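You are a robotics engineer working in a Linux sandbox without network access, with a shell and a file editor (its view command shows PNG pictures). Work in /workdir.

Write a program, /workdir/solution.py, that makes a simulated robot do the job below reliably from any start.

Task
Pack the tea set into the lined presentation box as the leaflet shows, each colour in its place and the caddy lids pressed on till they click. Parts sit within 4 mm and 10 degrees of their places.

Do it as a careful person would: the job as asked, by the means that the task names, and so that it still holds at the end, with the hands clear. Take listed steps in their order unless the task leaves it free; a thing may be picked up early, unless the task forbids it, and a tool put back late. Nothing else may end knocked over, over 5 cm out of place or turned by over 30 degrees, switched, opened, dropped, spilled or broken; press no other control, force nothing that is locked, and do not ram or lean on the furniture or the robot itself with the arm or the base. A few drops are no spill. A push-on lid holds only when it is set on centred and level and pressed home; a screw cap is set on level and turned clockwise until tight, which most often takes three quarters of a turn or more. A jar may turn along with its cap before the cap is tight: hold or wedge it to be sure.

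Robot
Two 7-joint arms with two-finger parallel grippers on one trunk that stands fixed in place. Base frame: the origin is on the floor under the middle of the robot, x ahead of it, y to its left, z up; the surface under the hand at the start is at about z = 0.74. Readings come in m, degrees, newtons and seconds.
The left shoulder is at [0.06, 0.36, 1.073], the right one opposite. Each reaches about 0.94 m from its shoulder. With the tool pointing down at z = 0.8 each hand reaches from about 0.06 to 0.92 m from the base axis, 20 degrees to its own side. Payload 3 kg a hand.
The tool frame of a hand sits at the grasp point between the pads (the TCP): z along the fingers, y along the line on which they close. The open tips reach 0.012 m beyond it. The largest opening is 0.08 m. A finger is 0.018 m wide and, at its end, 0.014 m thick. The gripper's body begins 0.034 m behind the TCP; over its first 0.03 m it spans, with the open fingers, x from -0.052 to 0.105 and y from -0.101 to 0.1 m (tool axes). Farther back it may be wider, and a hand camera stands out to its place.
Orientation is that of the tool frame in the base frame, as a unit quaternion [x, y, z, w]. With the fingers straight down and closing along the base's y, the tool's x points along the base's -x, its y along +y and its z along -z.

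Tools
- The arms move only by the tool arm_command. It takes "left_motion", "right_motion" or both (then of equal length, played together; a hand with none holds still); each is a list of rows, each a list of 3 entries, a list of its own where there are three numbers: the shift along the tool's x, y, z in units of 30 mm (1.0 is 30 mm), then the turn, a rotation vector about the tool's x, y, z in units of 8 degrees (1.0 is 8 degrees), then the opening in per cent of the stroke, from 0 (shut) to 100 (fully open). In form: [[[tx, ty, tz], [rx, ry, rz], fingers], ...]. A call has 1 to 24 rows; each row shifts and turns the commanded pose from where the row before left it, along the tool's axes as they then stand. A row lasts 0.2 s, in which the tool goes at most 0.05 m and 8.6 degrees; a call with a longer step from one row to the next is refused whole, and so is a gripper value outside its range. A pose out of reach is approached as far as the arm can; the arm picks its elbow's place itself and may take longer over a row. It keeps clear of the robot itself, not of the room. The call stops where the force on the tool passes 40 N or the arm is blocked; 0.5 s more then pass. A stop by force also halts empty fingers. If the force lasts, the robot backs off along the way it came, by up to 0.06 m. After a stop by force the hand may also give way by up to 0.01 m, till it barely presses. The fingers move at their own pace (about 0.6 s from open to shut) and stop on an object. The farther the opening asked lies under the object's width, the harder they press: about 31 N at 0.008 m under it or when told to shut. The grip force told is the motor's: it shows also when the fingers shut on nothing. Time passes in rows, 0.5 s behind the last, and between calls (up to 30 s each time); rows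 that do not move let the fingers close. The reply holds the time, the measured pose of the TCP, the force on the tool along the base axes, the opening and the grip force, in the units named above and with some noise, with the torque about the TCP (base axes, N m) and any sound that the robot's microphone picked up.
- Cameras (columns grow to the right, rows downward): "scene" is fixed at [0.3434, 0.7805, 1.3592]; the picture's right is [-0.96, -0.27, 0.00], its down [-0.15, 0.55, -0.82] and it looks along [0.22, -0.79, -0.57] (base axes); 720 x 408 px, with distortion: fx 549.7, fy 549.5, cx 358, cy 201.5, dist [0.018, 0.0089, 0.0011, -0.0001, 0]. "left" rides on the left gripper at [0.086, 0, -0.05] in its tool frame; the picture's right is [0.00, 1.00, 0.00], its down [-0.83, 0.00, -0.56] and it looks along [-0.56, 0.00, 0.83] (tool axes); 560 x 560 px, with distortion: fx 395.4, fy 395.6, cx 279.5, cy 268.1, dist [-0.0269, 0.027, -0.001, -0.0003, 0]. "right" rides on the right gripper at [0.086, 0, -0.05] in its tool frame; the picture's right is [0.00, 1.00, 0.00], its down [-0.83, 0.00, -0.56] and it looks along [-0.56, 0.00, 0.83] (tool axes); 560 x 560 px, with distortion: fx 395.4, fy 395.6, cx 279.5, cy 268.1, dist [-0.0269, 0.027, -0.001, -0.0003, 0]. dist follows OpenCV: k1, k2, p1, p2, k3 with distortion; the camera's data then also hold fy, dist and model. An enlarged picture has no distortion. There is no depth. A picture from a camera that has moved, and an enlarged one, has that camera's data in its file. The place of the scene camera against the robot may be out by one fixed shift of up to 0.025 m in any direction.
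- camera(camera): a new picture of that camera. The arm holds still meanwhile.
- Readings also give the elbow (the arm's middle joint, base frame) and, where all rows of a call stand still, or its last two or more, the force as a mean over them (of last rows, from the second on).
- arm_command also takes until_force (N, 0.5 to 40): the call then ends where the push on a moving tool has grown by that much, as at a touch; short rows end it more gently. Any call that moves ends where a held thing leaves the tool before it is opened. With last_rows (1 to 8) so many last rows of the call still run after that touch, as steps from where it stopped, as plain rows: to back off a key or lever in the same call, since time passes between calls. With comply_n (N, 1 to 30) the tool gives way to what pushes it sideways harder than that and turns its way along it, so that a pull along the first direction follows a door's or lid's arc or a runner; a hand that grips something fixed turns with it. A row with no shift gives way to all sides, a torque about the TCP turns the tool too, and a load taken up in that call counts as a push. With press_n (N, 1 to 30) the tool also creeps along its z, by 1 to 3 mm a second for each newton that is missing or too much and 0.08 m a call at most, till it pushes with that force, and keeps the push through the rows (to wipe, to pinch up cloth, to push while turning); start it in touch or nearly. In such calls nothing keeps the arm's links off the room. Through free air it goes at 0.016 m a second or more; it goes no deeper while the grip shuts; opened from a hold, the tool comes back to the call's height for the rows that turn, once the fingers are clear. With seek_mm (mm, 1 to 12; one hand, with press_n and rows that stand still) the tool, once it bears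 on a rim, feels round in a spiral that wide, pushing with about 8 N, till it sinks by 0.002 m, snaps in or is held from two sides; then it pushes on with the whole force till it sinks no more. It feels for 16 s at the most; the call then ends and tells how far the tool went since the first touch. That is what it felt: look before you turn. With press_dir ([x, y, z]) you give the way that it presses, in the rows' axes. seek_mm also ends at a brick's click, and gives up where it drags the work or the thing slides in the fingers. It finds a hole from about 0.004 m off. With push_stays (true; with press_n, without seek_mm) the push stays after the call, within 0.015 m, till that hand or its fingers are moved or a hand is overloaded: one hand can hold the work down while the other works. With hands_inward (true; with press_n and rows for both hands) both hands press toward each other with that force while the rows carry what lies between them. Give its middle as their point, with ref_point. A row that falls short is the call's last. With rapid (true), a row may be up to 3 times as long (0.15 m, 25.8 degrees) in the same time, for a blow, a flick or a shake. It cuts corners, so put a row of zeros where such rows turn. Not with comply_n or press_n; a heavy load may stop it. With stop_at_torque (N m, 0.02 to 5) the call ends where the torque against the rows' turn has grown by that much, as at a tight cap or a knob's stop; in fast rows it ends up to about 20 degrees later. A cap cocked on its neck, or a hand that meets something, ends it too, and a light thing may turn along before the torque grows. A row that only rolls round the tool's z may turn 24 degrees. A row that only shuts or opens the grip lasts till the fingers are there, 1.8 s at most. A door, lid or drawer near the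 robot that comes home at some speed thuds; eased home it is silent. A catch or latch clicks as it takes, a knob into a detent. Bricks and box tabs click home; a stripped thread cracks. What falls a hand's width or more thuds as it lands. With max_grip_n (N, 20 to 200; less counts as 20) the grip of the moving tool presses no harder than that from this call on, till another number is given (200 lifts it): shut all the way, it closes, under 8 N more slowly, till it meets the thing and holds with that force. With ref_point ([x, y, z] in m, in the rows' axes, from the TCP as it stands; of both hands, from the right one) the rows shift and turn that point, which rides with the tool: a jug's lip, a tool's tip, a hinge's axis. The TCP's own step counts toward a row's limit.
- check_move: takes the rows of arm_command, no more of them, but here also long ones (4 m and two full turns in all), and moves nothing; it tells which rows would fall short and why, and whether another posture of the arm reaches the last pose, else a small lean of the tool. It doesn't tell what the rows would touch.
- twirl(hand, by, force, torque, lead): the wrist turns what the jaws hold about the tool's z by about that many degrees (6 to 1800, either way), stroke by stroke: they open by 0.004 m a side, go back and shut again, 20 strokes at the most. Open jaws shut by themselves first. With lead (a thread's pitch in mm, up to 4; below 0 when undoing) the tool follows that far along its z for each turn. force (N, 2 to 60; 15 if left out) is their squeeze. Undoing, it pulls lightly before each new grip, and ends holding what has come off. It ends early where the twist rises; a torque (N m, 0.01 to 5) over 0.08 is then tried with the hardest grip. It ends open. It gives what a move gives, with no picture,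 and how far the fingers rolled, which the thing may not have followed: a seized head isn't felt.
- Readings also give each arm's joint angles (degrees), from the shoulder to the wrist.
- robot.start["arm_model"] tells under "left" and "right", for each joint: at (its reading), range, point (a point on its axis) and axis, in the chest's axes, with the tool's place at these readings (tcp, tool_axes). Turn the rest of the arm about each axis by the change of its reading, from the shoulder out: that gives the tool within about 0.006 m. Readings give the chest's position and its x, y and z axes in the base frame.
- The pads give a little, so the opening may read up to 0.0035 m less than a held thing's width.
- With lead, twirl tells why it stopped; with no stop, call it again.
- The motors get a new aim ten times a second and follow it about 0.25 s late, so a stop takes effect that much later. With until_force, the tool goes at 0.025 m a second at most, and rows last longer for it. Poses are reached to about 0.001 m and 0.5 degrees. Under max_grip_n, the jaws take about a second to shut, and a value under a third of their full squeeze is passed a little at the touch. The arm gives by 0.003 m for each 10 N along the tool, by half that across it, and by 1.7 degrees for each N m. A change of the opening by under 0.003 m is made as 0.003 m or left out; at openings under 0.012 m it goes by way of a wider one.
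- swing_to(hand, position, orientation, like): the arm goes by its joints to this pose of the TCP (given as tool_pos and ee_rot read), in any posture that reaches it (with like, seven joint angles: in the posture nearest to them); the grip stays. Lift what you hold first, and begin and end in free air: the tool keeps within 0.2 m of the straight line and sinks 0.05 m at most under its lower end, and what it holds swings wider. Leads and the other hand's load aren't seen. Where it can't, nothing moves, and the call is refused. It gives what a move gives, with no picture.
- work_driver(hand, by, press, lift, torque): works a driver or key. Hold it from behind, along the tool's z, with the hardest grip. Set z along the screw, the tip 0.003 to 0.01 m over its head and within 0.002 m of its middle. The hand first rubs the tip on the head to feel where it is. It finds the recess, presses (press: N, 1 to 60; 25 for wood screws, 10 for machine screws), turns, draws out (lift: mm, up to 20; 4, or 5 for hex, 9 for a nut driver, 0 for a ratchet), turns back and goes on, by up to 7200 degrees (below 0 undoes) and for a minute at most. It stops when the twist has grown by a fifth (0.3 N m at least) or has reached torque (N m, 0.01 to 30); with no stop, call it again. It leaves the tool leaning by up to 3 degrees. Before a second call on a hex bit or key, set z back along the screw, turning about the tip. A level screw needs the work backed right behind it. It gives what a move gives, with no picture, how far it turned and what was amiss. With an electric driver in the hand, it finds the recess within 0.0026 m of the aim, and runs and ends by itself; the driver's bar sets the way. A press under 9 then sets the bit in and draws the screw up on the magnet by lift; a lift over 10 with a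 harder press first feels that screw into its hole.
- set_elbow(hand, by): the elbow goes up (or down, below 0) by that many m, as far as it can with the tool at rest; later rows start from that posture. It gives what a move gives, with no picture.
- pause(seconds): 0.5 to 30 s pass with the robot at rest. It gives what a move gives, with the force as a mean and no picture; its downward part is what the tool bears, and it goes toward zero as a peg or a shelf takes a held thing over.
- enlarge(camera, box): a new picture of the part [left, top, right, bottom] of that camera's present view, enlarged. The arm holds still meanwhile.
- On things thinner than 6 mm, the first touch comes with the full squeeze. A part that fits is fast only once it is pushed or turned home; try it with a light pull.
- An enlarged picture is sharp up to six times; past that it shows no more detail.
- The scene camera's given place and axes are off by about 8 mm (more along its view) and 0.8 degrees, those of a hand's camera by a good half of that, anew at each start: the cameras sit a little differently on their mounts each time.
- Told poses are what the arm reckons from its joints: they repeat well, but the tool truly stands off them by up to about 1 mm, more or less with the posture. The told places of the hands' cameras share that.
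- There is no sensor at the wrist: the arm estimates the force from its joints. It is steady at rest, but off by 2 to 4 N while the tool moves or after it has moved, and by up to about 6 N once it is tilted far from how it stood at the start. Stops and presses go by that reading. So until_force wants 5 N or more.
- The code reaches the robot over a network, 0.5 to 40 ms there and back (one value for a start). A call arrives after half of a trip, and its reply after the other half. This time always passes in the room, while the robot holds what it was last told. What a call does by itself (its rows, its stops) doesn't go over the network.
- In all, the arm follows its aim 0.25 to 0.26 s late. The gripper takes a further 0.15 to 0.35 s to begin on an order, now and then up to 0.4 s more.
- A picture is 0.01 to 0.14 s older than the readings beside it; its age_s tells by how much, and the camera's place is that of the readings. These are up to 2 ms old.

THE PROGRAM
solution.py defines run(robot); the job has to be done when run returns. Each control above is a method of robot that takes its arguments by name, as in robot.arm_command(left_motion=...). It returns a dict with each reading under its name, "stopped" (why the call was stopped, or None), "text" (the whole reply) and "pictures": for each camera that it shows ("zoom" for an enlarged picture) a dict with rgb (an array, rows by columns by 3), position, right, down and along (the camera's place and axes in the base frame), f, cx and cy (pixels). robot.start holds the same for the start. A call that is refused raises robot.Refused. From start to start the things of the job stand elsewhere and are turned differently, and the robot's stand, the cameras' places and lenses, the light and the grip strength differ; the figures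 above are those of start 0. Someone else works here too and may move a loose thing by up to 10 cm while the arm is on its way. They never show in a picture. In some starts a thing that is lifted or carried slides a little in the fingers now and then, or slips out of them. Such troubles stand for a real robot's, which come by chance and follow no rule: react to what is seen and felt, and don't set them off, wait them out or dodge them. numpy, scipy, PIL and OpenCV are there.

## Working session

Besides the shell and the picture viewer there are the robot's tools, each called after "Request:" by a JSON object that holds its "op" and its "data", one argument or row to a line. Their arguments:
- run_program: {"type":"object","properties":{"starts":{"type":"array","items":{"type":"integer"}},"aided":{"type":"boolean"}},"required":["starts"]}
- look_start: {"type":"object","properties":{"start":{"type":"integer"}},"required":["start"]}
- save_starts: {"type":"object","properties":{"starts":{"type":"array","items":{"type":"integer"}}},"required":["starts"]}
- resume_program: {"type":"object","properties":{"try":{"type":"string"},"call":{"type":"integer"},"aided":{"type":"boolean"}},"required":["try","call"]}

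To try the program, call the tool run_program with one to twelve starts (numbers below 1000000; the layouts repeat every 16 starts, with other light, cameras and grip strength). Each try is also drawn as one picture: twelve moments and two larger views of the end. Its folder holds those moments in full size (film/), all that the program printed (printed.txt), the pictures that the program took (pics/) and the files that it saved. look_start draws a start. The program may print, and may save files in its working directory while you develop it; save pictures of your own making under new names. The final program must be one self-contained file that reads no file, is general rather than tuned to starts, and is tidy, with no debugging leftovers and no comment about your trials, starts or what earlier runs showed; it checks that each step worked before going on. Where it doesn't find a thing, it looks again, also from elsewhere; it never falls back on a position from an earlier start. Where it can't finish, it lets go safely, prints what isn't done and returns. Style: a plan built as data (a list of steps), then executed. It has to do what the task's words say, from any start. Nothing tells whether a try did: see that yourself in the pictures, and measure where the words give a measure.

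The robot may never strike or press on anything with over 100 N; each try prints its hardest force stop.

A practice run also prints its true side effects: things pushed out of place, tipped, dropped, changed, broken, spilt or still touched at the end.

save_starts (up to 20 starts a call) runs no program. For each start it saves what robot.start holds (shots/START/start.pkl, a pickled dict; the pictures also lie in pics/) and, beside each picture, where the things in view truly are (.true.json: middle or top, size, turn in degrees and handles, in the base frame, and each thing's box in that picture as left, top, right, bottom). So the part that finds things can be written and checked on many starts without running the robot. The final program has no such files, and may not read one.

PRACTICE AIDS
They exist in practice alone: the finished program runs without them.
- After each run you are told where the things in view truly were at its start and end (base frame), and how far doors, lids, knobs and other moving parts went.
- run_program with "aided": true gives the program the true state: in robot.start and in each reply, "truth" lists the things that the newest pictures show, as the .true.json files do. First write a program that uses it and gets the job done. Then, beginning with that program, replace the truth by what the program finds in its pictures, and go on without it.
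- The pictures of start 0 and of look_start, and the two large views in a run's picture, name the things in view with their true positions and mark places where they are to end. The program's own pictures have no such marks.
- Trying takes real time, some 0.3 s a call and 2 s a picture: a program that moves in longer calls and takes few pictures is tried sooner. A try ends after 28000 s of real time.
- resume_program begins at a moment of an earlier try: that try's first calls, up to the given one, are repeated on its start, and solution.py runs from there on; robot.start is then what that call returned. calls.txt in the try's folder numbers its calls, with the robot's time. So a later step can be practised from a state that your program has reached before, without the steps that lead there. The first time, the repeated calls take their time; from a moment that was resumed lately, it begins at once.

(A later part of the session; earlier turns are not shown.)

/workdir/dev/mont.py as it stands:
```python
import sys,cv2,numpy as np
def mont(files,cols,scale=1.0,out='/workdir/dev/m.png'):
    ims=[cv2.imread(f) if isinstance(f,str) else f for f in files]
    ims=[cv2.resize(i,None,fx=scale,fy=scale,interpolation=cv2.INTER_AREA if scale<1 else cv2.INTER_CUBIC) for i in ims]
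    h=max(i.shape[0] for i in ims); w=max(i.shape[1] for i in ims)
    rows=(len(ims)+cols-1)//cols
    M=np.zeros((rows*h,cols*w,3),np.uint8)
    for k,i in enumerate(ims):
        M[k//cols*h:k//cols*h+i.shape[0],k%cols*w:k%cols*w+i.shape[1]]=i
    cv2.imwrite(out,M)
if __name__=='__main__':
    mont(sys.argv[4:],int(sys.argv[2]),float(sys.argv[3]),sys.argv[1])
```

View /workdir/dev/a.png

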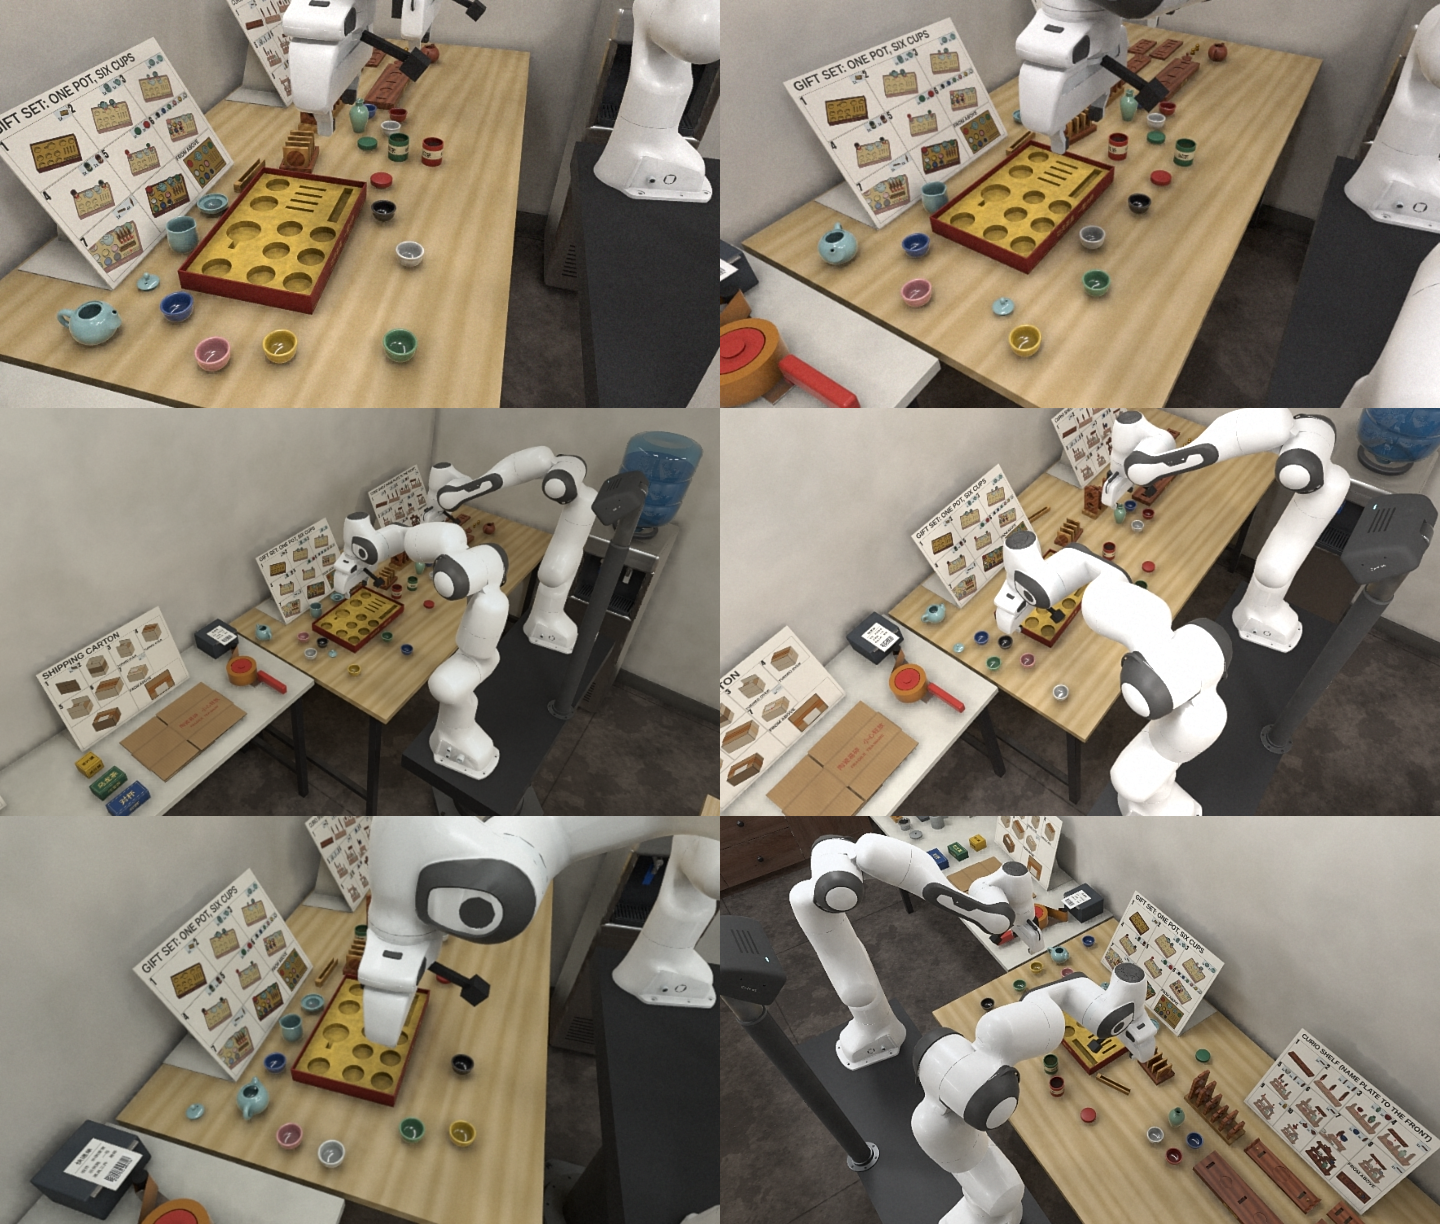

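View /workdir/dev/b.png

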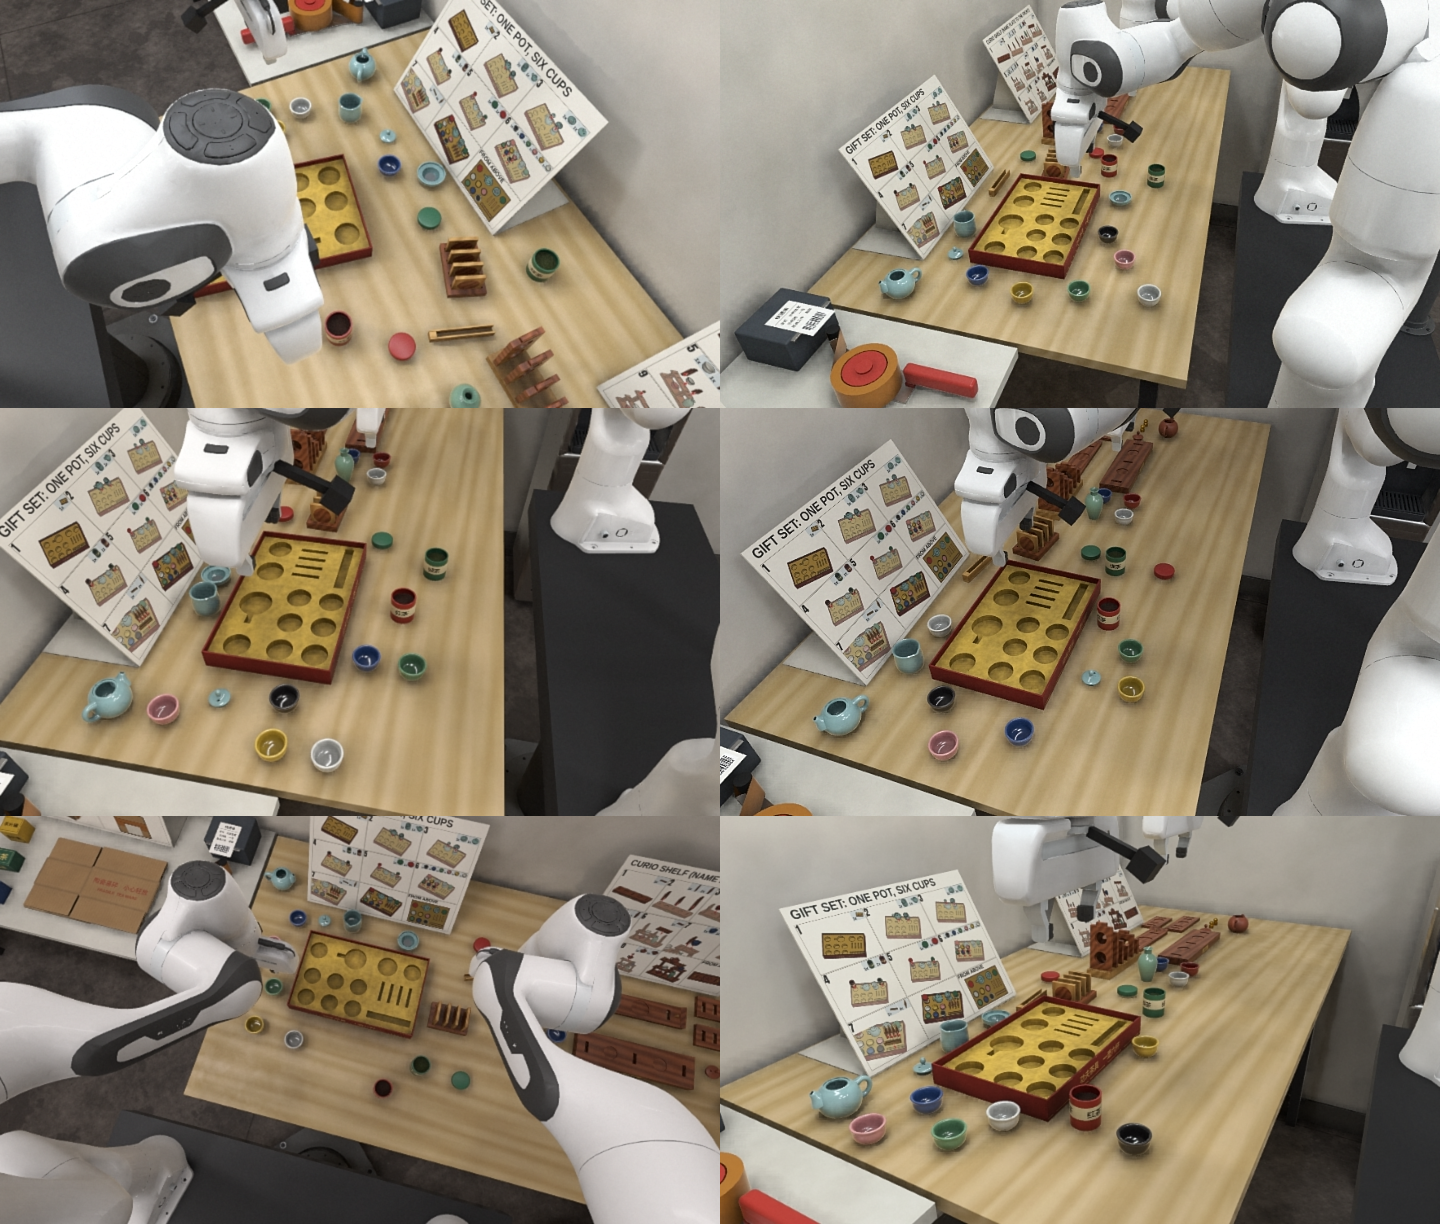

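View /workdir/dev/c.png

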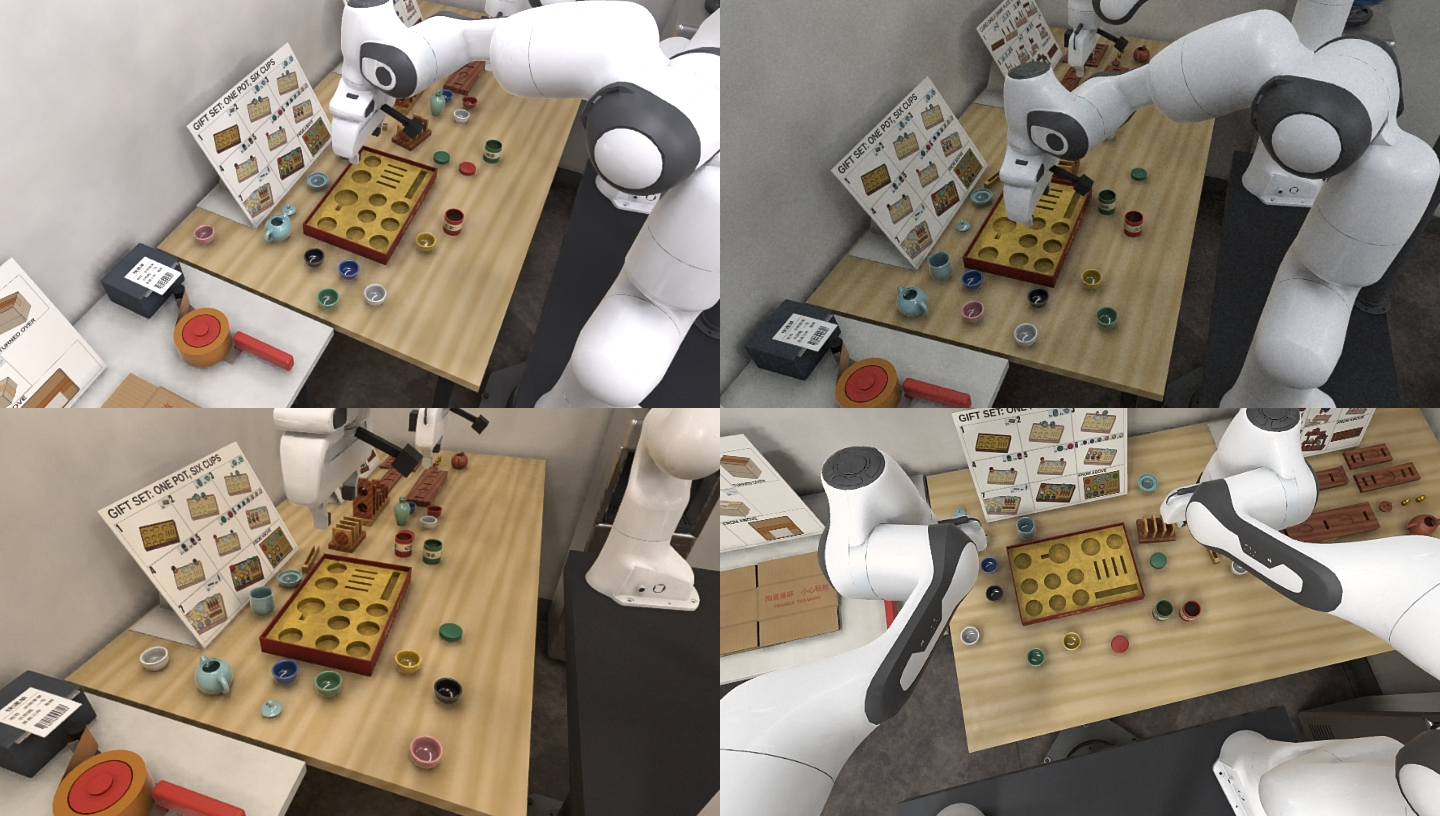

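```bash
cd /workdir; cat > dev/lib0.py <<'E'
import numpy as np, cv2, pickle
from scipy.spatial.transform import Rotation as Rot
DOWN=Rot.from_quat([0,1,0,0])
def ori(yaw=0,pitch=0):
    return Rot.from_euler('z',yaw,degrees=True)*Rot.from_euler('y',-pitch,degrees=True)*DOWN
class A:
    def __init__(s,robot):
        s.r=robot; s.last=robot.start
    def pose(s,h): return np.array(s.last[h+'_tool_pos']),Rot.from_quat(s.last[h+'_ee_rot'])
    def go(s,h,p,R,g=100,step=0.045,**kw):
        p0,R0=s.pose(h); p=np.array(p,float)
        rv=(R0.inv()*R).as_rotvec()
        n=max(1,int(np.ceil(max(np.linalg.norm(p-p0)/step,np.degrees(np.linalg.norm(rv))/8))))
        rows=[]
        for i in range(n):
            Ri=R0*Rot.from_rotvec(rv*i/n)
            rows.append([list(map(float,Ri.inv().apply((p-p0)/n)/0.03)),list(map(float,np.degrees(rv/n)/8)),g])
        for i in range(0,n,24):
            s.last=s.r.arm_command(**{h+'_motion':rows[i:i+24]},**kw)
        print(h,'->',p,s.last[h+'_tool_pos'],s.last['stopped'],s.last['t'])
        return s.last
E
cat dev/lib0.py > solution.py; cat >> solution.py <<'E'
def run(robot):
    a=A(robot)
    print([k for k in robot.start])
    print(robot.start.get('truth'))
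    r=a.go('left',[0.68,0.10,1.05],ori(0,25))
    print(r['text']); print(list(r.keys())); print(list(r.get('pictures',{}).keys()))
    r=robot.camera(camera='left')
    print(r['text']); print(list(r.keys())); print(list(r.get('pictures',{}).keys()))
    print(r.get('truth'))
    r=a.go('left',[0.62,0.10,1.10],ori(0,30))
    r=robot.camera(camera='left')
    r=robot.enlarge(camera='left',box=[100,60,460,420])
    print(r['text']); print({k:(v if k!='rgb' else v.shape) for k,v in r['pictures']['zoom'].items()})
    print(r.get('truth'))
    print(dir(robot))
E
```

```text
(no output)
```

Request:
{"op": "run_program", "data": {
  "starts": [0],
  "aided": true
}}

```text
start 0: the program ran to its end; ended at 3 s after 5 calls; force stops 0; side effects: none; picture: runs/002_start0/film.png
truly, at the start (base frame, m): lined presentation box middle [0.685, 0.054, 0.759], turned -89.0 degrees; tasting cup middle [0.455, 0.055, 0.754], turned -105.0 degrees; tasting cup middle [0.586, 0.304, 0.754], turned 178.0 degrees; tasting cup middle [0.669, 0.342, 0.754], turned 99.0 degrees; tasting cup middle [0.427, 0.256, 0.754], turned 124.0 degrees; tasting cup middle [0.764, 0.277, 0.754], turned 84.0 degrees; tasting cup middle [0.528, -0.057, 0.754], turned 176.0 degrees; little teapot middle [0.863, 0.344, 0.765], turned -167.0 degrees; little teapot lid middle [0.846, 0.232, 0.754], turned 108.0 degrees; sharing pitcher middle [0.844, 0.125, 0.764], turned -174.0 degrees; tea strainer middle [0.85, 0.01, 0.75], turned 90.0 degrees; sample caddy middle [0.477, -0.299, 0.765], turned -88.0 degrees; sample caddy middle [0.553, -0.298, 0.765], turned 145.0 degrees; cup coaster middle [0.75, -0.175, 0.772], turned -80.0 degrees; cup coaster middle [0.755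, -0.199, 0.772], turned -80.0 degrees; cup coaster middle [0.759, -0.224, 0.772], turned -80.0 degrees
truly, at the end (base frame, m): lined presentation box middle [0.685, 0.054, 0.759], turned -89.0 degrees; tasting cup middle [0.455, 0.055, 0.754], turned -105.0 degrees; tasting cup middle [0.586, 0.304, 0.754], turned 178.0 degrees; tasting cup middle [0.669, 0.342, 0.754], turned 99.0 degrees; tasting cup middle [0.427, 0.256, 0.754], turned 124.0 degrees; tasting cup middle [0.764, 0.277, 0.754], turned 84.0 degrees; tasting cup middle [0.528, -0.057, 0.754], turned 176.0 degrees; little teapot middle [0.863, 0.344, 0.765], turned -167.0 degrees; little teapot lid middle [0.846, 0.232, 0.754], turned 108.0 degrees; sharing pitcher middle [0.844, 0.125, 0.764], turned -174.0 degrees; tea strainer middle [0.85, 0.01, 0.75], turned 90.0 degrees; sample caddy middle [0.477, -0.299, 0.765], turned -88.0 degrees; sample caddy middle [0.553, -0.298, 0.765], turned 145.0 degrees; cup coaster middle [0.75, -0.175, 0.772], turned -80.0 degrees; cup coaster middle [0.755, -0.199, 0.772], turned -80.0 degrees; cup coaster middle [0.759, -0.224, 0.772], turned -80.0 degrees
me': 'tasting cup', 'centre': [0.586, 0.304, 0.754], 'size': [0.048, 0.048, 0.028], 'yaw': 178.0, 'tilt': 0, 'foot_top_z': [0.74, 0.768]}, {'name': 'tasting cup', 'centre': [0.669, 0.342, 0.754], 'size': [0.048, 0.048, 0.028], 'yaw': 99.0, 'tilt': 0, 'foot_top_z': [0.74, 0.768]}, {'name': 'tasting cup', 'centre': [0.427, 0.256, 0.754], 'size': [0.048, 0.048, 0.028], 'yaw': 124.0, 'tilt': 0, 'foot_top_z': [0.74, 0.768]}, {'name': 'tasting cup', 'centre': [0.764, 0.277, 0.754], 'size': [0.048, 0.048, 0.028], 'yaw': 84.0, 'tilt': 0, 'foot_top_z': [0.74, 0.768]}, {'name': 'tasting cup', 'centre': [0.528, -0.057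, 0.754], 'size': [0.048, 0.048, 0.028], 'yaw': 176.0, 'tilt': 0, 'foot_top_z': [0.74, 0.768]}, {'name': 'little teapot', 'centre': [0.863, 0.344, 0.765], 'size': [0.091, 0.063, 0.05], 'yaw': -167.0, 'tilt': 0, 'foot_top_z': [0.74, 0.79], 'handles': [[0.902, 0.353, 0.771]]}, {'name': 'little teapot lid', 'centre': [0.846, 0.232, 0.754], 'size': [0.034, 0.034, 0.027], 'yaw': 108.0, 'tilt': 0, 'foot_top_z': [0.74, 0.767]}, {'name': 'sharing pitcher', 'centre': [0.844, 0.125, 0.764], 'size': [0.05, 0.05, 0.048], 'yaw': -174.0, 'tilt': 0, 'foot_top_z': [0.74, 0.788]}, {'name': 'tea strainer', 'centre': [0.85, 0.01, 0.75], 'size': [0.058, 0.058, 0.02], 'yaw': 90.0, 'tilt': 0, 'foot_top_z': [0.74, 0.76]}, {'name': 'sample caddy', 'centre': [0.477, -0.299, 0.765], 'size': [0.046, 0.046, 0.05], 'yaw': -88.0, 'tilt': 0, 'foot_top_z': [0.74, 0.79]}, {'name': 'sample caddy', 'centre': [0.553, -0.298, 0.765], 'size': [0.046, 0.046, 0.05], 'yaw': 145.0, 'tilt': 0, 'foot_top_z': [0.74, 0.79]}, {'name': 'cup coaster', 'centre': [0.75, -0.175, 0.772], 'size': [0.007, 0.054, 0.054], 'yaw': -80.0, 'tilt': 0, 'foot_top_z': [0.745, 0.799]}, {'name': 'cup coaster', 'centre': [0.755, -0.199, 0.772], 'size': [0.007, 0.054, 0.054], 'yaw': -80.0, 'tilt': 0, 'foot_top_z': [0.745, 0.799]}, {'name': 'cup coaster', 'centre': [0.759, -0.224, 0.772], 'size': [0.007, 0.054, 0.054], 'yaw': -80.0, 'tilt': 0, 'foot_top_z': [0.745, 0.799]}]
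['Refused', '__class__', '__delattr__', '__dict__', '__dir__', '__doc__', '__eq__', '__firstlineno__', '__format__', '__ge__', '__getattr__', '__getattribute__', '__getstate__', '__gt__', '__hash__', '__init__', '__init_subclass__', '__le__', '__lt__', '__module__', '__ne__', '__new__', '__reduce__', '__reduce_ex__', '__repr__', '__setattr__', '__sizeof__', '__static_attributes__', '__str__', '__subclasshook__', '__weakref__', '_answer', '_n', 'start']
```

```bash
cd /workdir; ls -R runs/002_start0; cut -c1-300 runs/002_start0/printed.txt; cat runs/002_start0/calls.txt | cut -c1-200
```

```text
runs/002_start0:
calls.txt
film
film.png
pics
printed.txt
solution.py

runs/002_start0/film:
00_0s.png
01_0s.png
02_0s.png
03_0s.png
04_0s.png
05_0s.png
06_3s.png
07_3s.png
08_3s.png
09_3s.png
10_3s.png
11_3s.png

runs/002_start0/pics:
000_left.json
000_left.png
000_right.json
000_right.png
000_scene.json
000_scene.png
002_left.json
002_left.png
004_left.json
004_left.png
005_zoom.json
005_zoom.png
['stopped', 'text', 't', 'left_tool_pos', 'left_ee_rot', 'left_ft_force', 'left_ft_torque', 'left_grip_width', 'left_grip_force', 'left_joint angles', 'left_elbow', 'right_tool_pos', 'right_ee_rot', 'right_ft_force', 'right_ft_torque', 'right_grip_width', 'right_grip_force', 'right_joint angles', 'r
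[{'name': 'lined presentation box', 'centre': [0.685, 0.054, 0.759], 'size': [0.336, 0.222, 0.038], 'yaw': -89.0, 'tilt': 0, 'foot_top_z': [0.74, 0.778]}, {'name': 'tasting cup', 'centre': [0.455, 0.055, 0.754], 'size': [0.048, 0.048, 0.028], 'yaw': -105.0, 'tilt': 0, 'foot_top_z': [0.74, 0.768]}, {
left -> [0.68 0.1  1.05] [0.6801, 0.0999, 1.0493] None 1.6
t: 1.6
left_tool_pos: [0.6801, 0.0999, 1.0493]
left_ee_rot: [0.0, 0.976, 0.0, 0.216]
left_ft_force: [-0.3, 1.2, -0.3]
left_ft_torque: [-0.15, -0.21, 0.02]
left_grip_width: 0.0801
left_grip_force: 0.0
left_joint angles: [19.1, 13.1, 4.9, 112.2, -20.3, 33.2, 38.6]
left_elbow: [0.2011, 0.3039, 1.3622]
right_tool_pos: [0.5067, -0.209, 1.0334]
right_ee_rot: [0.0, 1.0, 0.0, 0.001]
right_ft_force: [0.6, -0.2, 0.1]
right_ft_torque: [-0.03, 0.07, -0.02]
right_grip_width: 0.0801
right_grip_force: 0.1
right_joint angles: [13.2, -10.5, 5.4, 136.4, 1.2, 54.0, 17.8]
right_elbow: [0.081, -0.3471, 1.3989]
left joints allow a turn about the tool's z of: [270.0, -80.0]
chest position: [0.0002, 0.0, 1.073]
chest axes: [[1.0, -0.0001, -0.0001], [0.0001, 1.0, 0.0], [0.0001, 0.0, 1.0]]
['stopped', 'text', 't', 'left_tool_pos', 'left_ee_rot', 'left_ft_force', 'left_ft_torque', 'left_grip_width', 'left_grip_force', 'left_joint angles', 'left_elbow', 'right_tool_pos', 'right_ee_rot', 'right_ft_force', 'right_ft_torque', 'right_grip_width', 'right_grip_force', 'right_joint angles', 'r
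[]
taken
['stopped', 'text', 'taken', 'truth', 'pictures']
['left']
[{'name': 'lined presentation box', 'centre': [0.685, 0.054, 0.759], 'size': [0.336, 0.222, 0.038], 'yaw': -89.0, 'tilt': 0, 'foot_top_z': [0.74, 0.778]}, {'name': 'tasting cup', 'centre': [0.455, 0.055, 0.754], 'size': [0.048, 0.048, 0.028], 'yaw': -105.0, 'tilt': 0, 'foot_top_z': [0.74, 0.768]}, {
left -> [0.62 0.1  1.1 ] [0.6194, 0.0997, 1.101] None 2.7
1.54 times; it has an f, cx and cy of its own
{'position': array([0.5197, 0.0996, 1.1011]), 'right': array([ 0.0017,  1.    , -0.002 ]), 'down': array([0.4328, 0.001 , 0.9015]), 'along': array([ 0.9015, -0.0024, -0.4328]), 'f': 610.7, 'cx': 279.0, 'cy': 323.1, 'age_s': 0.091, 'rgb': (560, 560, 3)}
[{'name': 'lined presentation box', 'centre': [0.685, 0.054, 0.759], 'size': [0.336, 0.222, 0.038], 'yaw': -89.0, 'tilt': 0, 'foot_top_z': [0.74, 0.778]}, {'name': 'tasting cup', 'centre': [0.455, 0.055, 0.754], 'size': [0.048, 0.048, 0.028], 'yaw': -105.0, 'tilt': 0, 'foot_top_z': [0.74, 0.768]}, {
['Refused', '__class__', '__delattr__', '__dict__', '__dir__', '__doc__', '__eq__', '__firstlineno__', '__format__', '__ge__', '__getattr__', '__getattribute__', '__getstate__', '__gt__', '__hash__', '__init__', '__init_subclass__', '__le__', '__lt__', '__module__', '__ne__', '__new__', '__reduce__'
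1 1.6 s arm_command
2 1.6 s camera
3 2.7 s arm_command
4 2.7 s camera
5 2.7 s enlarge
```

View /workdir/runs/002_start0/pics/004_left.png

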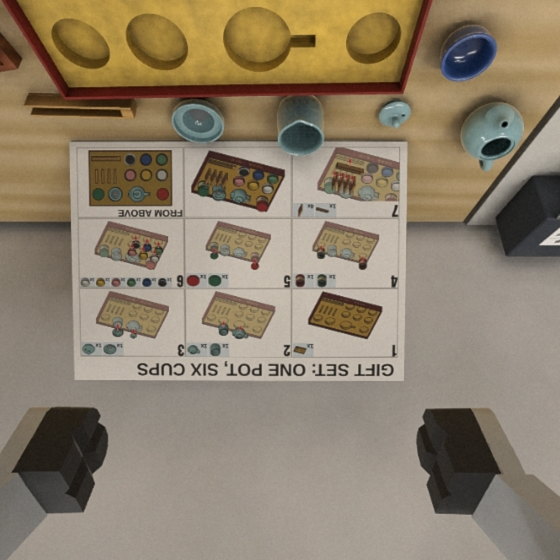

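View /workdir/runs/002_start0/film.png

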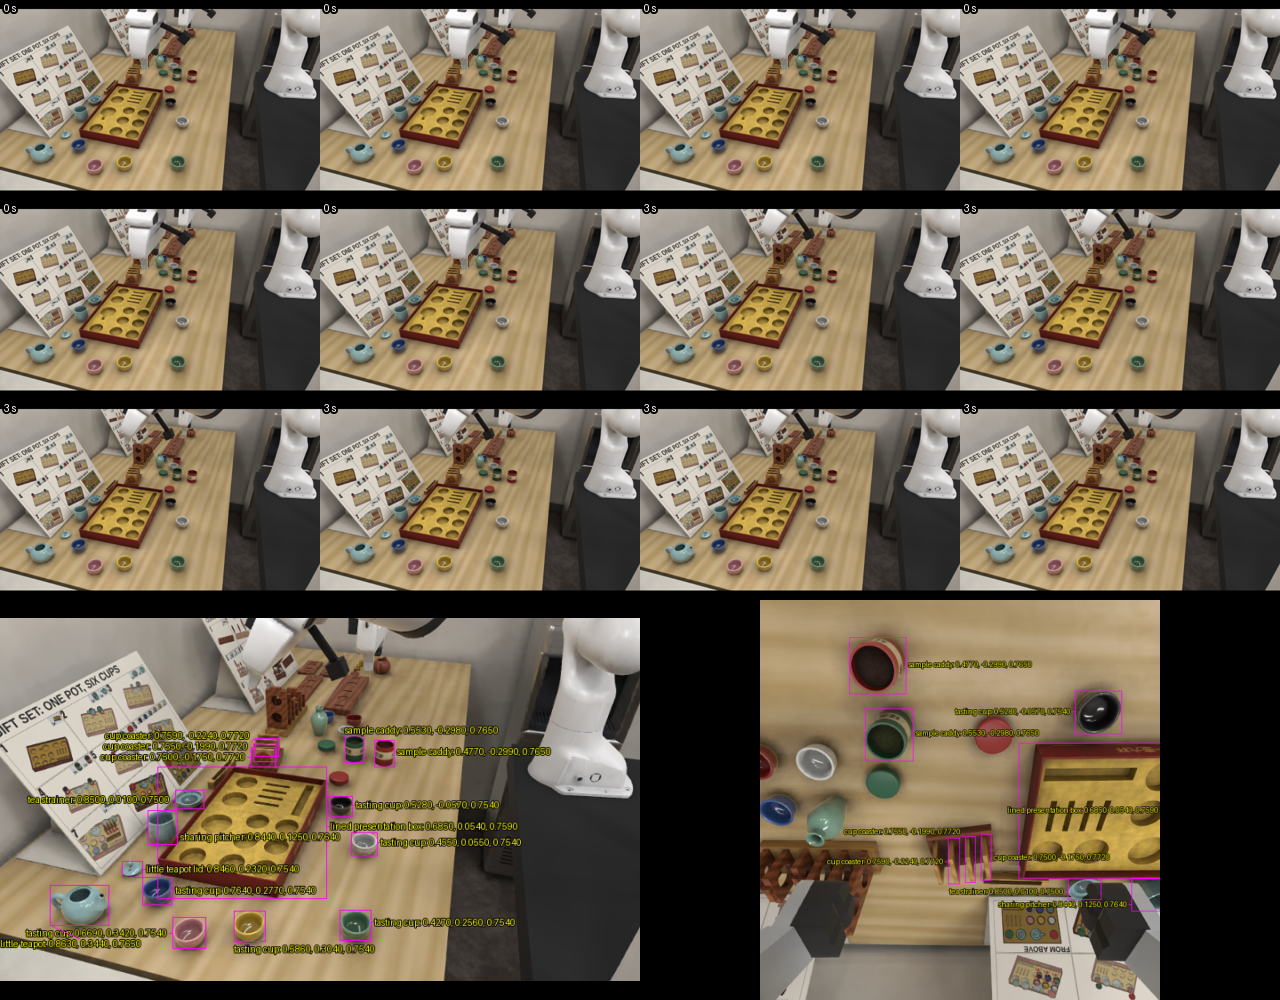

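```bash
cd /workdir; cat dev/lib0.py > solution.py; cat >> solution.py <<'E'
def run(robot):
    a=A(robot)
    r=a.go('left',[0.62,0.10,1.10],ori(0,30))
    xs=[78,185,292,400]; ys=[148,218,288,358]
    for j in range(3):
        for i in range(3):
            cx=(xs[i]+xs[i+1])//2; cy=(ys[j]+ys[j+1])//2
            robot.enlarge(camera='left',box=[cx-58,cy-42,cx+58,cy+42])
E
```

```text
(no output)
```

Request:
{"op": "run_program", "data": {
  "starts": [0]
}}

```text
start 0: the program ran to its end; ended at 1 s after 10 calls; force stops 0; side effects: none; picture: runs/003_start0/film.png
truly, at the start (base frame, m): lined presentation box middle [0.685, 0.054, 0.759], turned -89.0 degrees; tasting cup middle [0.455, 0.055, 0.754], turned -105.0 degrees; tasting cup middle [0.586, 0.304, 0.754], turned 178.0 degrees; tasting cup middle [0.669, 0.342, 0.754], turned 99.0 degrees; tasting cup middle [0.427, 0.256, 0.754], turned 124.0 degrees; tasting cup middle [0.764, 0.277, 0.754], turned 84.0 degrees; tasting cup middle [0.528, -0.057, 0.754], turned 176.0 degrees; little teapot middle [0.863, 0.344, 0.765], turned -167.0 degrees; little teapot lid middle [0.846, 0.232, 0.754], turned 108.0 degrees; sharing pitcher middle [0.844, 0.125, 0.764], turned -174.0 degrees; tea strainer middle [0.85, 0.01, 0.75], turned 90.0 degrees; sample caddy middle [0.477, -0.299, 0.765], turned -88.0 degrees; sample caddy middle [0.553, -0.298, 0.765], turned 145.0 degrees; cup coaster middle [0.75, -0.175, 0.772], turned -80.0 degrees; cup coaster middle [0.755, -0.199, 0.772], turned -80.0 degrees; cup coaster middle [0.759, -0.224, 0.772], turned -80.0 degrees
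truly, at the end (base frame, m): lined presentation box middle [0.685, 0.054, 0.759], turned -89.0 degrees; tasting cup middle [0.455, 0.055, 0.754], turned -105.0 degrees; tasting cup middle [0.586, 0.304, 0.754], turned 178.0 degrees; tasting cup middle [0.669, 0.342, 0.754], turned 99.0 degrees; tasting cup middle [0.427, 0.256, 0.754], turned 124.0 degrees; tasting cup middle [0.764, 0.277, 0.754], turned 84.0 degrees; tasting cup middle [0.528, -0.057, 0.754], turned 176.0 degrees; little teapot middle [0.863, 0.344, 0.765], turned -167.0 degrees; little teapot lid middle [0.846, 0.232, 0.754], turned 108.0 degrees; sharing pitcher middle [0.844, 0.125, 0.764], turned -174.0 degrees; tea strainer middle [0.85, 0.01, 0.75], turned 90.0 degrees; sample caddy middle [0.477, -0.299, 0.765], turned -88.0 degrees; sample caddy middle [0.553, -0.298, 0.765], turned 145.0 degrees; cup coaster middle [0.75, -0.175, 0.772], turned -80.0 degrees; cup coaster middle [0.755, -0.199, 0.772], turned -80.0 degrees; cup coaster middle [0.759, -0.224, 0.772], turned -80.0 degrees
left -> [0.62 0.1  1.1 ] [0.6196, 0.0994, 1.1] None 1.3
```

```bash
cd /workdir; python3 - <<'E'
import sys; sys.path.insert(0,'dev')
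from mont import mont
import cv2,glob
fs=sorted(glob.glob('runs/003_start0/pics/*zoom.png'))
ims=[cv2.rotate(cv2.imread(f),cv2.ROTATE_180) for f in fs][::-1]
print(ims[0].shape)
mont(ims,3,1,'dev/a.png')
E
```

```text
(560, 560, 3)
```

View /workdir/dev/a.png

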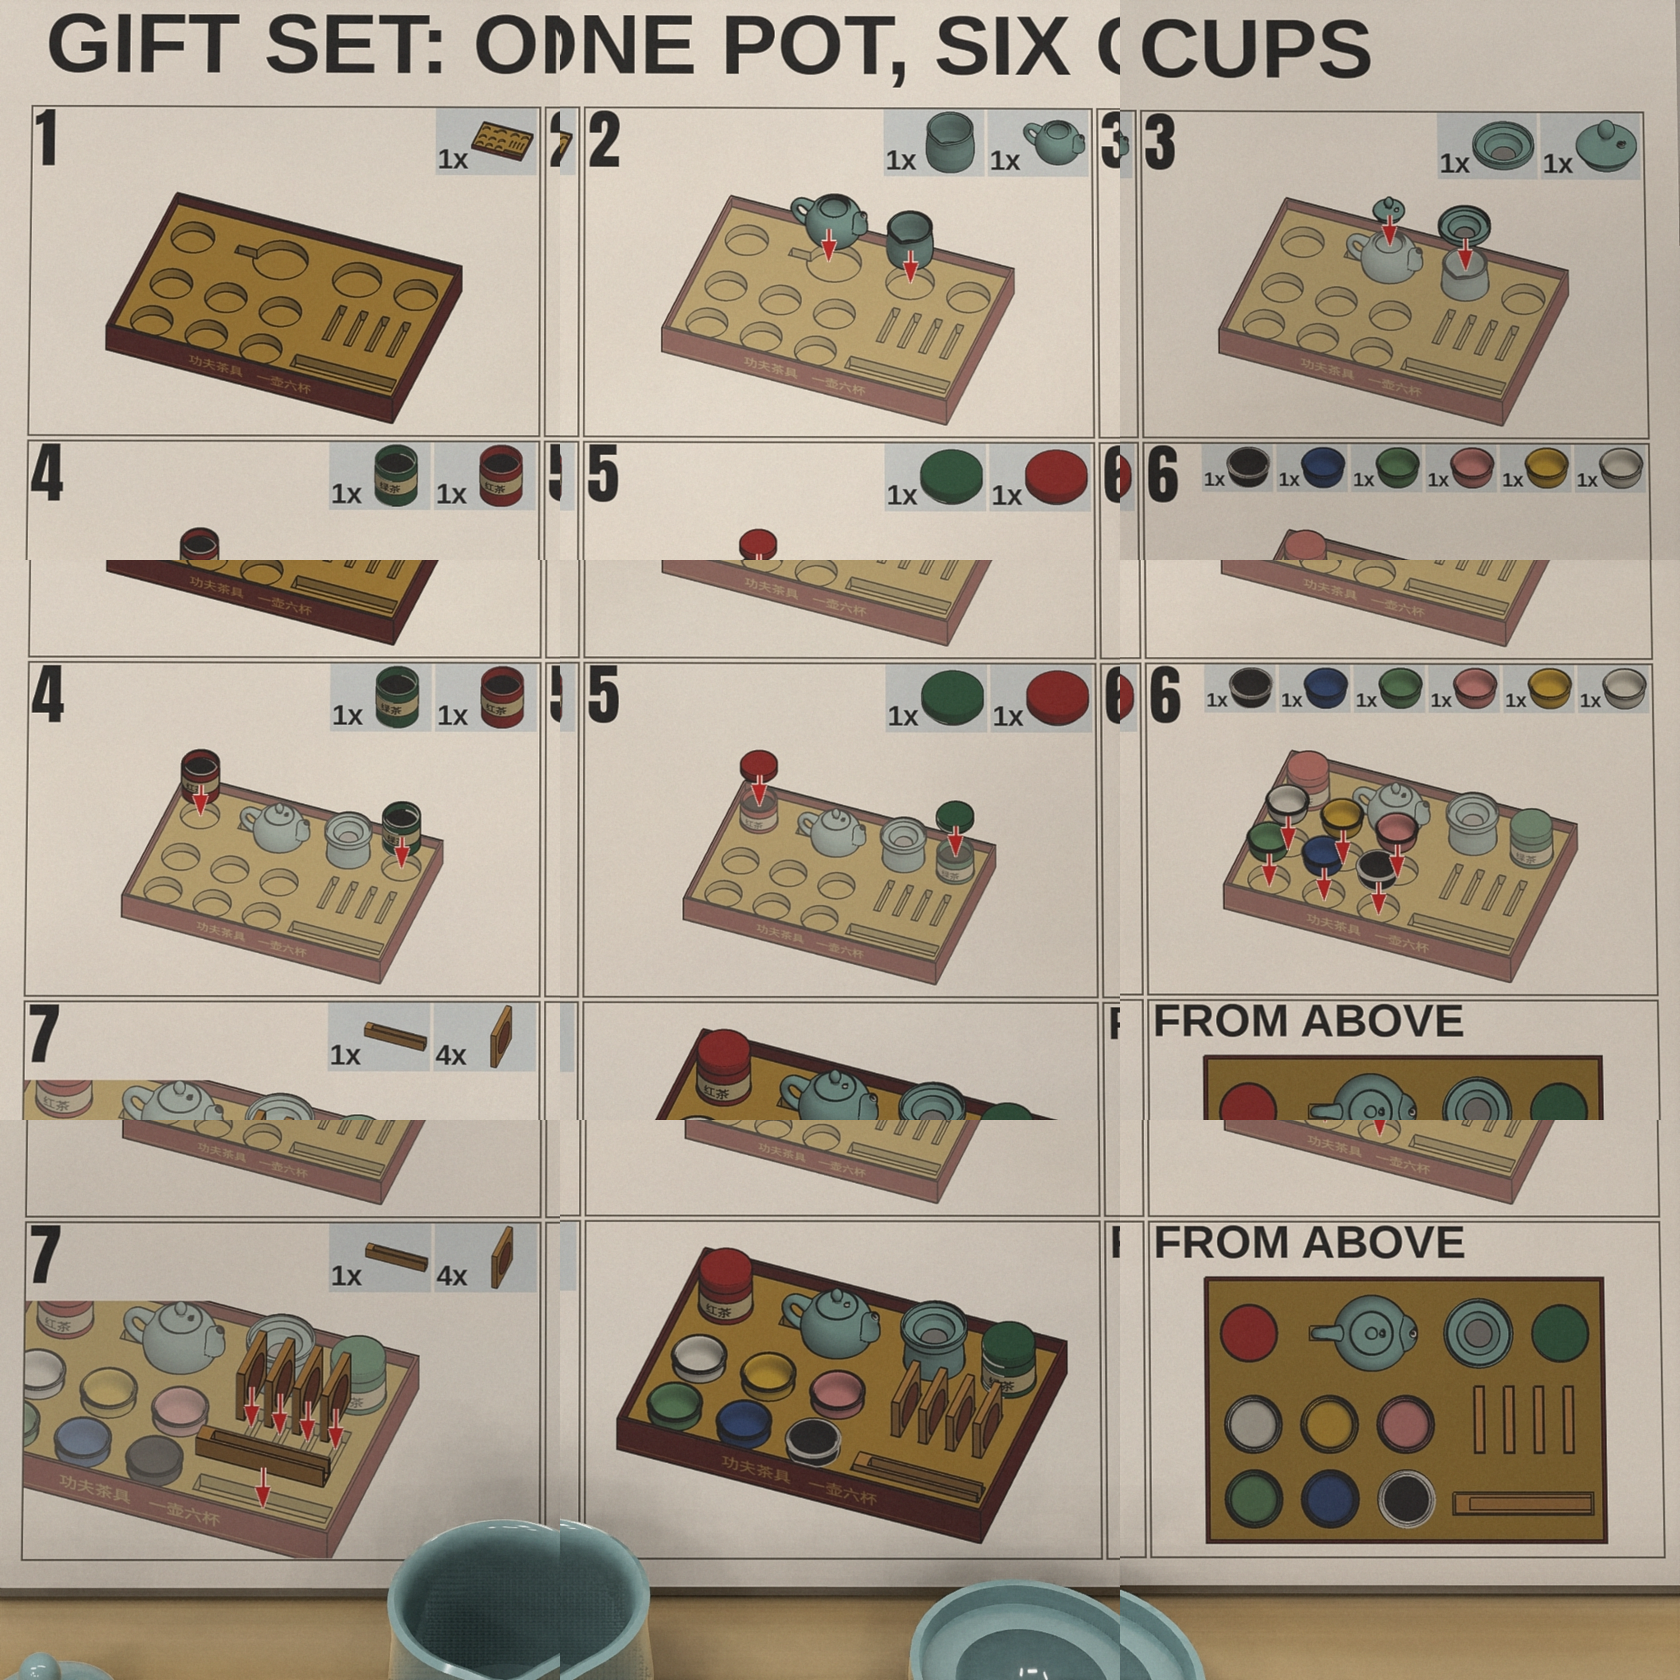

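```bash
cd /workdir; cat >> dev/lib0.py <<'E'
CAM=np.array([0.086,0,-0.05]); ALONG=np.array([-0.5624,0,0.8269])
def view(a,h,target,dist,yaw,elev,g=100):
    R=ori(yaw,90-elev-34.2)
    p=np.array(target)-R.apply(ALONG)*dist-R.apply(CAM)
    return a.go(h,p,R,g)
def zoom(a,h,target,half):
    p,R=a.pose(h)
    q=R.inv().apply(np.array(target)-p)-CAM
    z=q@ALONG; x=q[1]; y=q@np.array([-0.8269,0,-0.5624])
    u=279.5+395.4*x/z; v=268.1+395.4*y/z; r=395.4*half/z
    return a.r.enlarge(camera=h,box=[int(u-r),int(v-r),int(u+r),int(v+r)])
E
cat dev/lib0.py > solution.py; cat >> solution.py <<'E'
import time,os
def run(robot):
    a=A(robot); log=[]
    print(os.cpu_count(),os.getcwd(),time.time())
    t0=time.time()
    def shot(h,tag,target=None,half=None):
        r=robot.camera(camera=h) if target is None else zoom(a,h,target,half)
        log.append((tag,h,list(r['pictures'].values())[0],a.last))
    a.go('right',[0.40,-0.45,1.10],ori(0,0))
    B=[0.685,0.054,0.765]
    for yaw,elev,d in [(0,80,0.36),(0,56,0.40),(-50,60,0.36),(-100,65,0.34),(-150,80,0.34),(-190,85,0.32),(-100,65,0.34),(0,56,0.36),(45,60,0.36)]:
        view(a,'left',B,d,yaw,elev); shot('left','box')
        if (yaw,elev) in [(0,80),(-190,85),(0,56)]:
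            for dx in (-0.055,0.055):
                for dy in (-0.11,0,0.11):
                    shot('left','boxz',np.add(B,[dx,dy,0]),0.075)
    view(a,'left',[0.80,0.25,0.76],0.45,0,16); shot('left','side')
    for tag,p,hf in [('pot',[0.863,0.344,0.765],0.055),('potlid',[0.846,0.232,0.754],0.035),('pitcher',[0.844,0.125,0.764],0.04),('cup',[0.586,0.304,0.754],0.035),('cup',[0.669,0.342,0.754],0.035)]:
        shot('left',tag,p,hf)
    view(a,'left',[0.80,0.2,0.76],0.36,0,45); shot('left','side')
    for tag,p,hf in [('pot',[0.863,0.344,0.765],0.055),('potlid',[0.846,0.232,0.754],0.035),('pitcher',[0.844,0.125,0.764],0.04),('strainer',[0.85,0.01,0.75],0.04),('cup',[0.669,0.342,0.754],0.035)]:
        shot('left',tag,p,hf)
    a.go('left',[0.6,0.3,1.05],ori(-90,0))
    view(a,'left',[0.83,0.24,0.76],0.30,-180,90); shot('left','top')
    for tag,p,hf in [('pot',[0.863,0.344,0.765],0.055),('potlid',[0.846,0.232,0.754],0.035),('pitcher',[0.844,0.125,0.764],0.04),('cup',[0.764,0.277,0.754],0.035)]:
        shot('left',tag,p,hf)
    a.go('left',[0.6,0.3,1.05],ori(-90,0))
    a.go('left',[0.4,0.45,1.10],ori(0,0))
    view(a,'right',[0.68,-0.22,0.76],0.36,0,70); shot('right','r')
    for tag,p,hf in [('rack',[0.755,-0.21,0.772],0.07),('caddy',[0.553,-0.298,0.765],0.04),('tongs',[0.83,-0.12,0.75],0.08),('strainer',[0.85,0.01,0.75],0.04)]:
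        shot('right',tag,p,hf)
    view(a,'right',[0.70,-0.25,0.76],0.45,0,20); shot('right','r')
    for tag,p,hf in [('rack',[0.755,-0.21,0.772],0.07),('caddy',[0.553,-0.298,0.765],0.04),('caddy',[0.477,-0.299,0.765],0.04),('lid',[0.555,-0.17,0.745],0.035),('tongs',[0.83,-0.12,0.75],0.08)]:
        shot('right',tag,p,hf)
    view(a,'right',[0.755,-0.21,0.76],0.30,-70,45); shot('right','r'); shot('right','rack',[0.755,-0.21,0.772],0.07)
    view(a,'right',[0.78,-0.16,0.76],0.30,-170,90); shot('right','r')
    for tag,p,hf in [('rack',[0.755,-0.21,0.772],0.07),('tongs',[0.83,-0.12,0.75],0.08),('strainer',[0.85,0.01,0.75],0.04)]:
        shot('right',tag,p,hf)
    pickle.dump(log,open('log.pkl','wb'))
    print(time.time()-t0,len(log))
E
```

```text
(no output)
```

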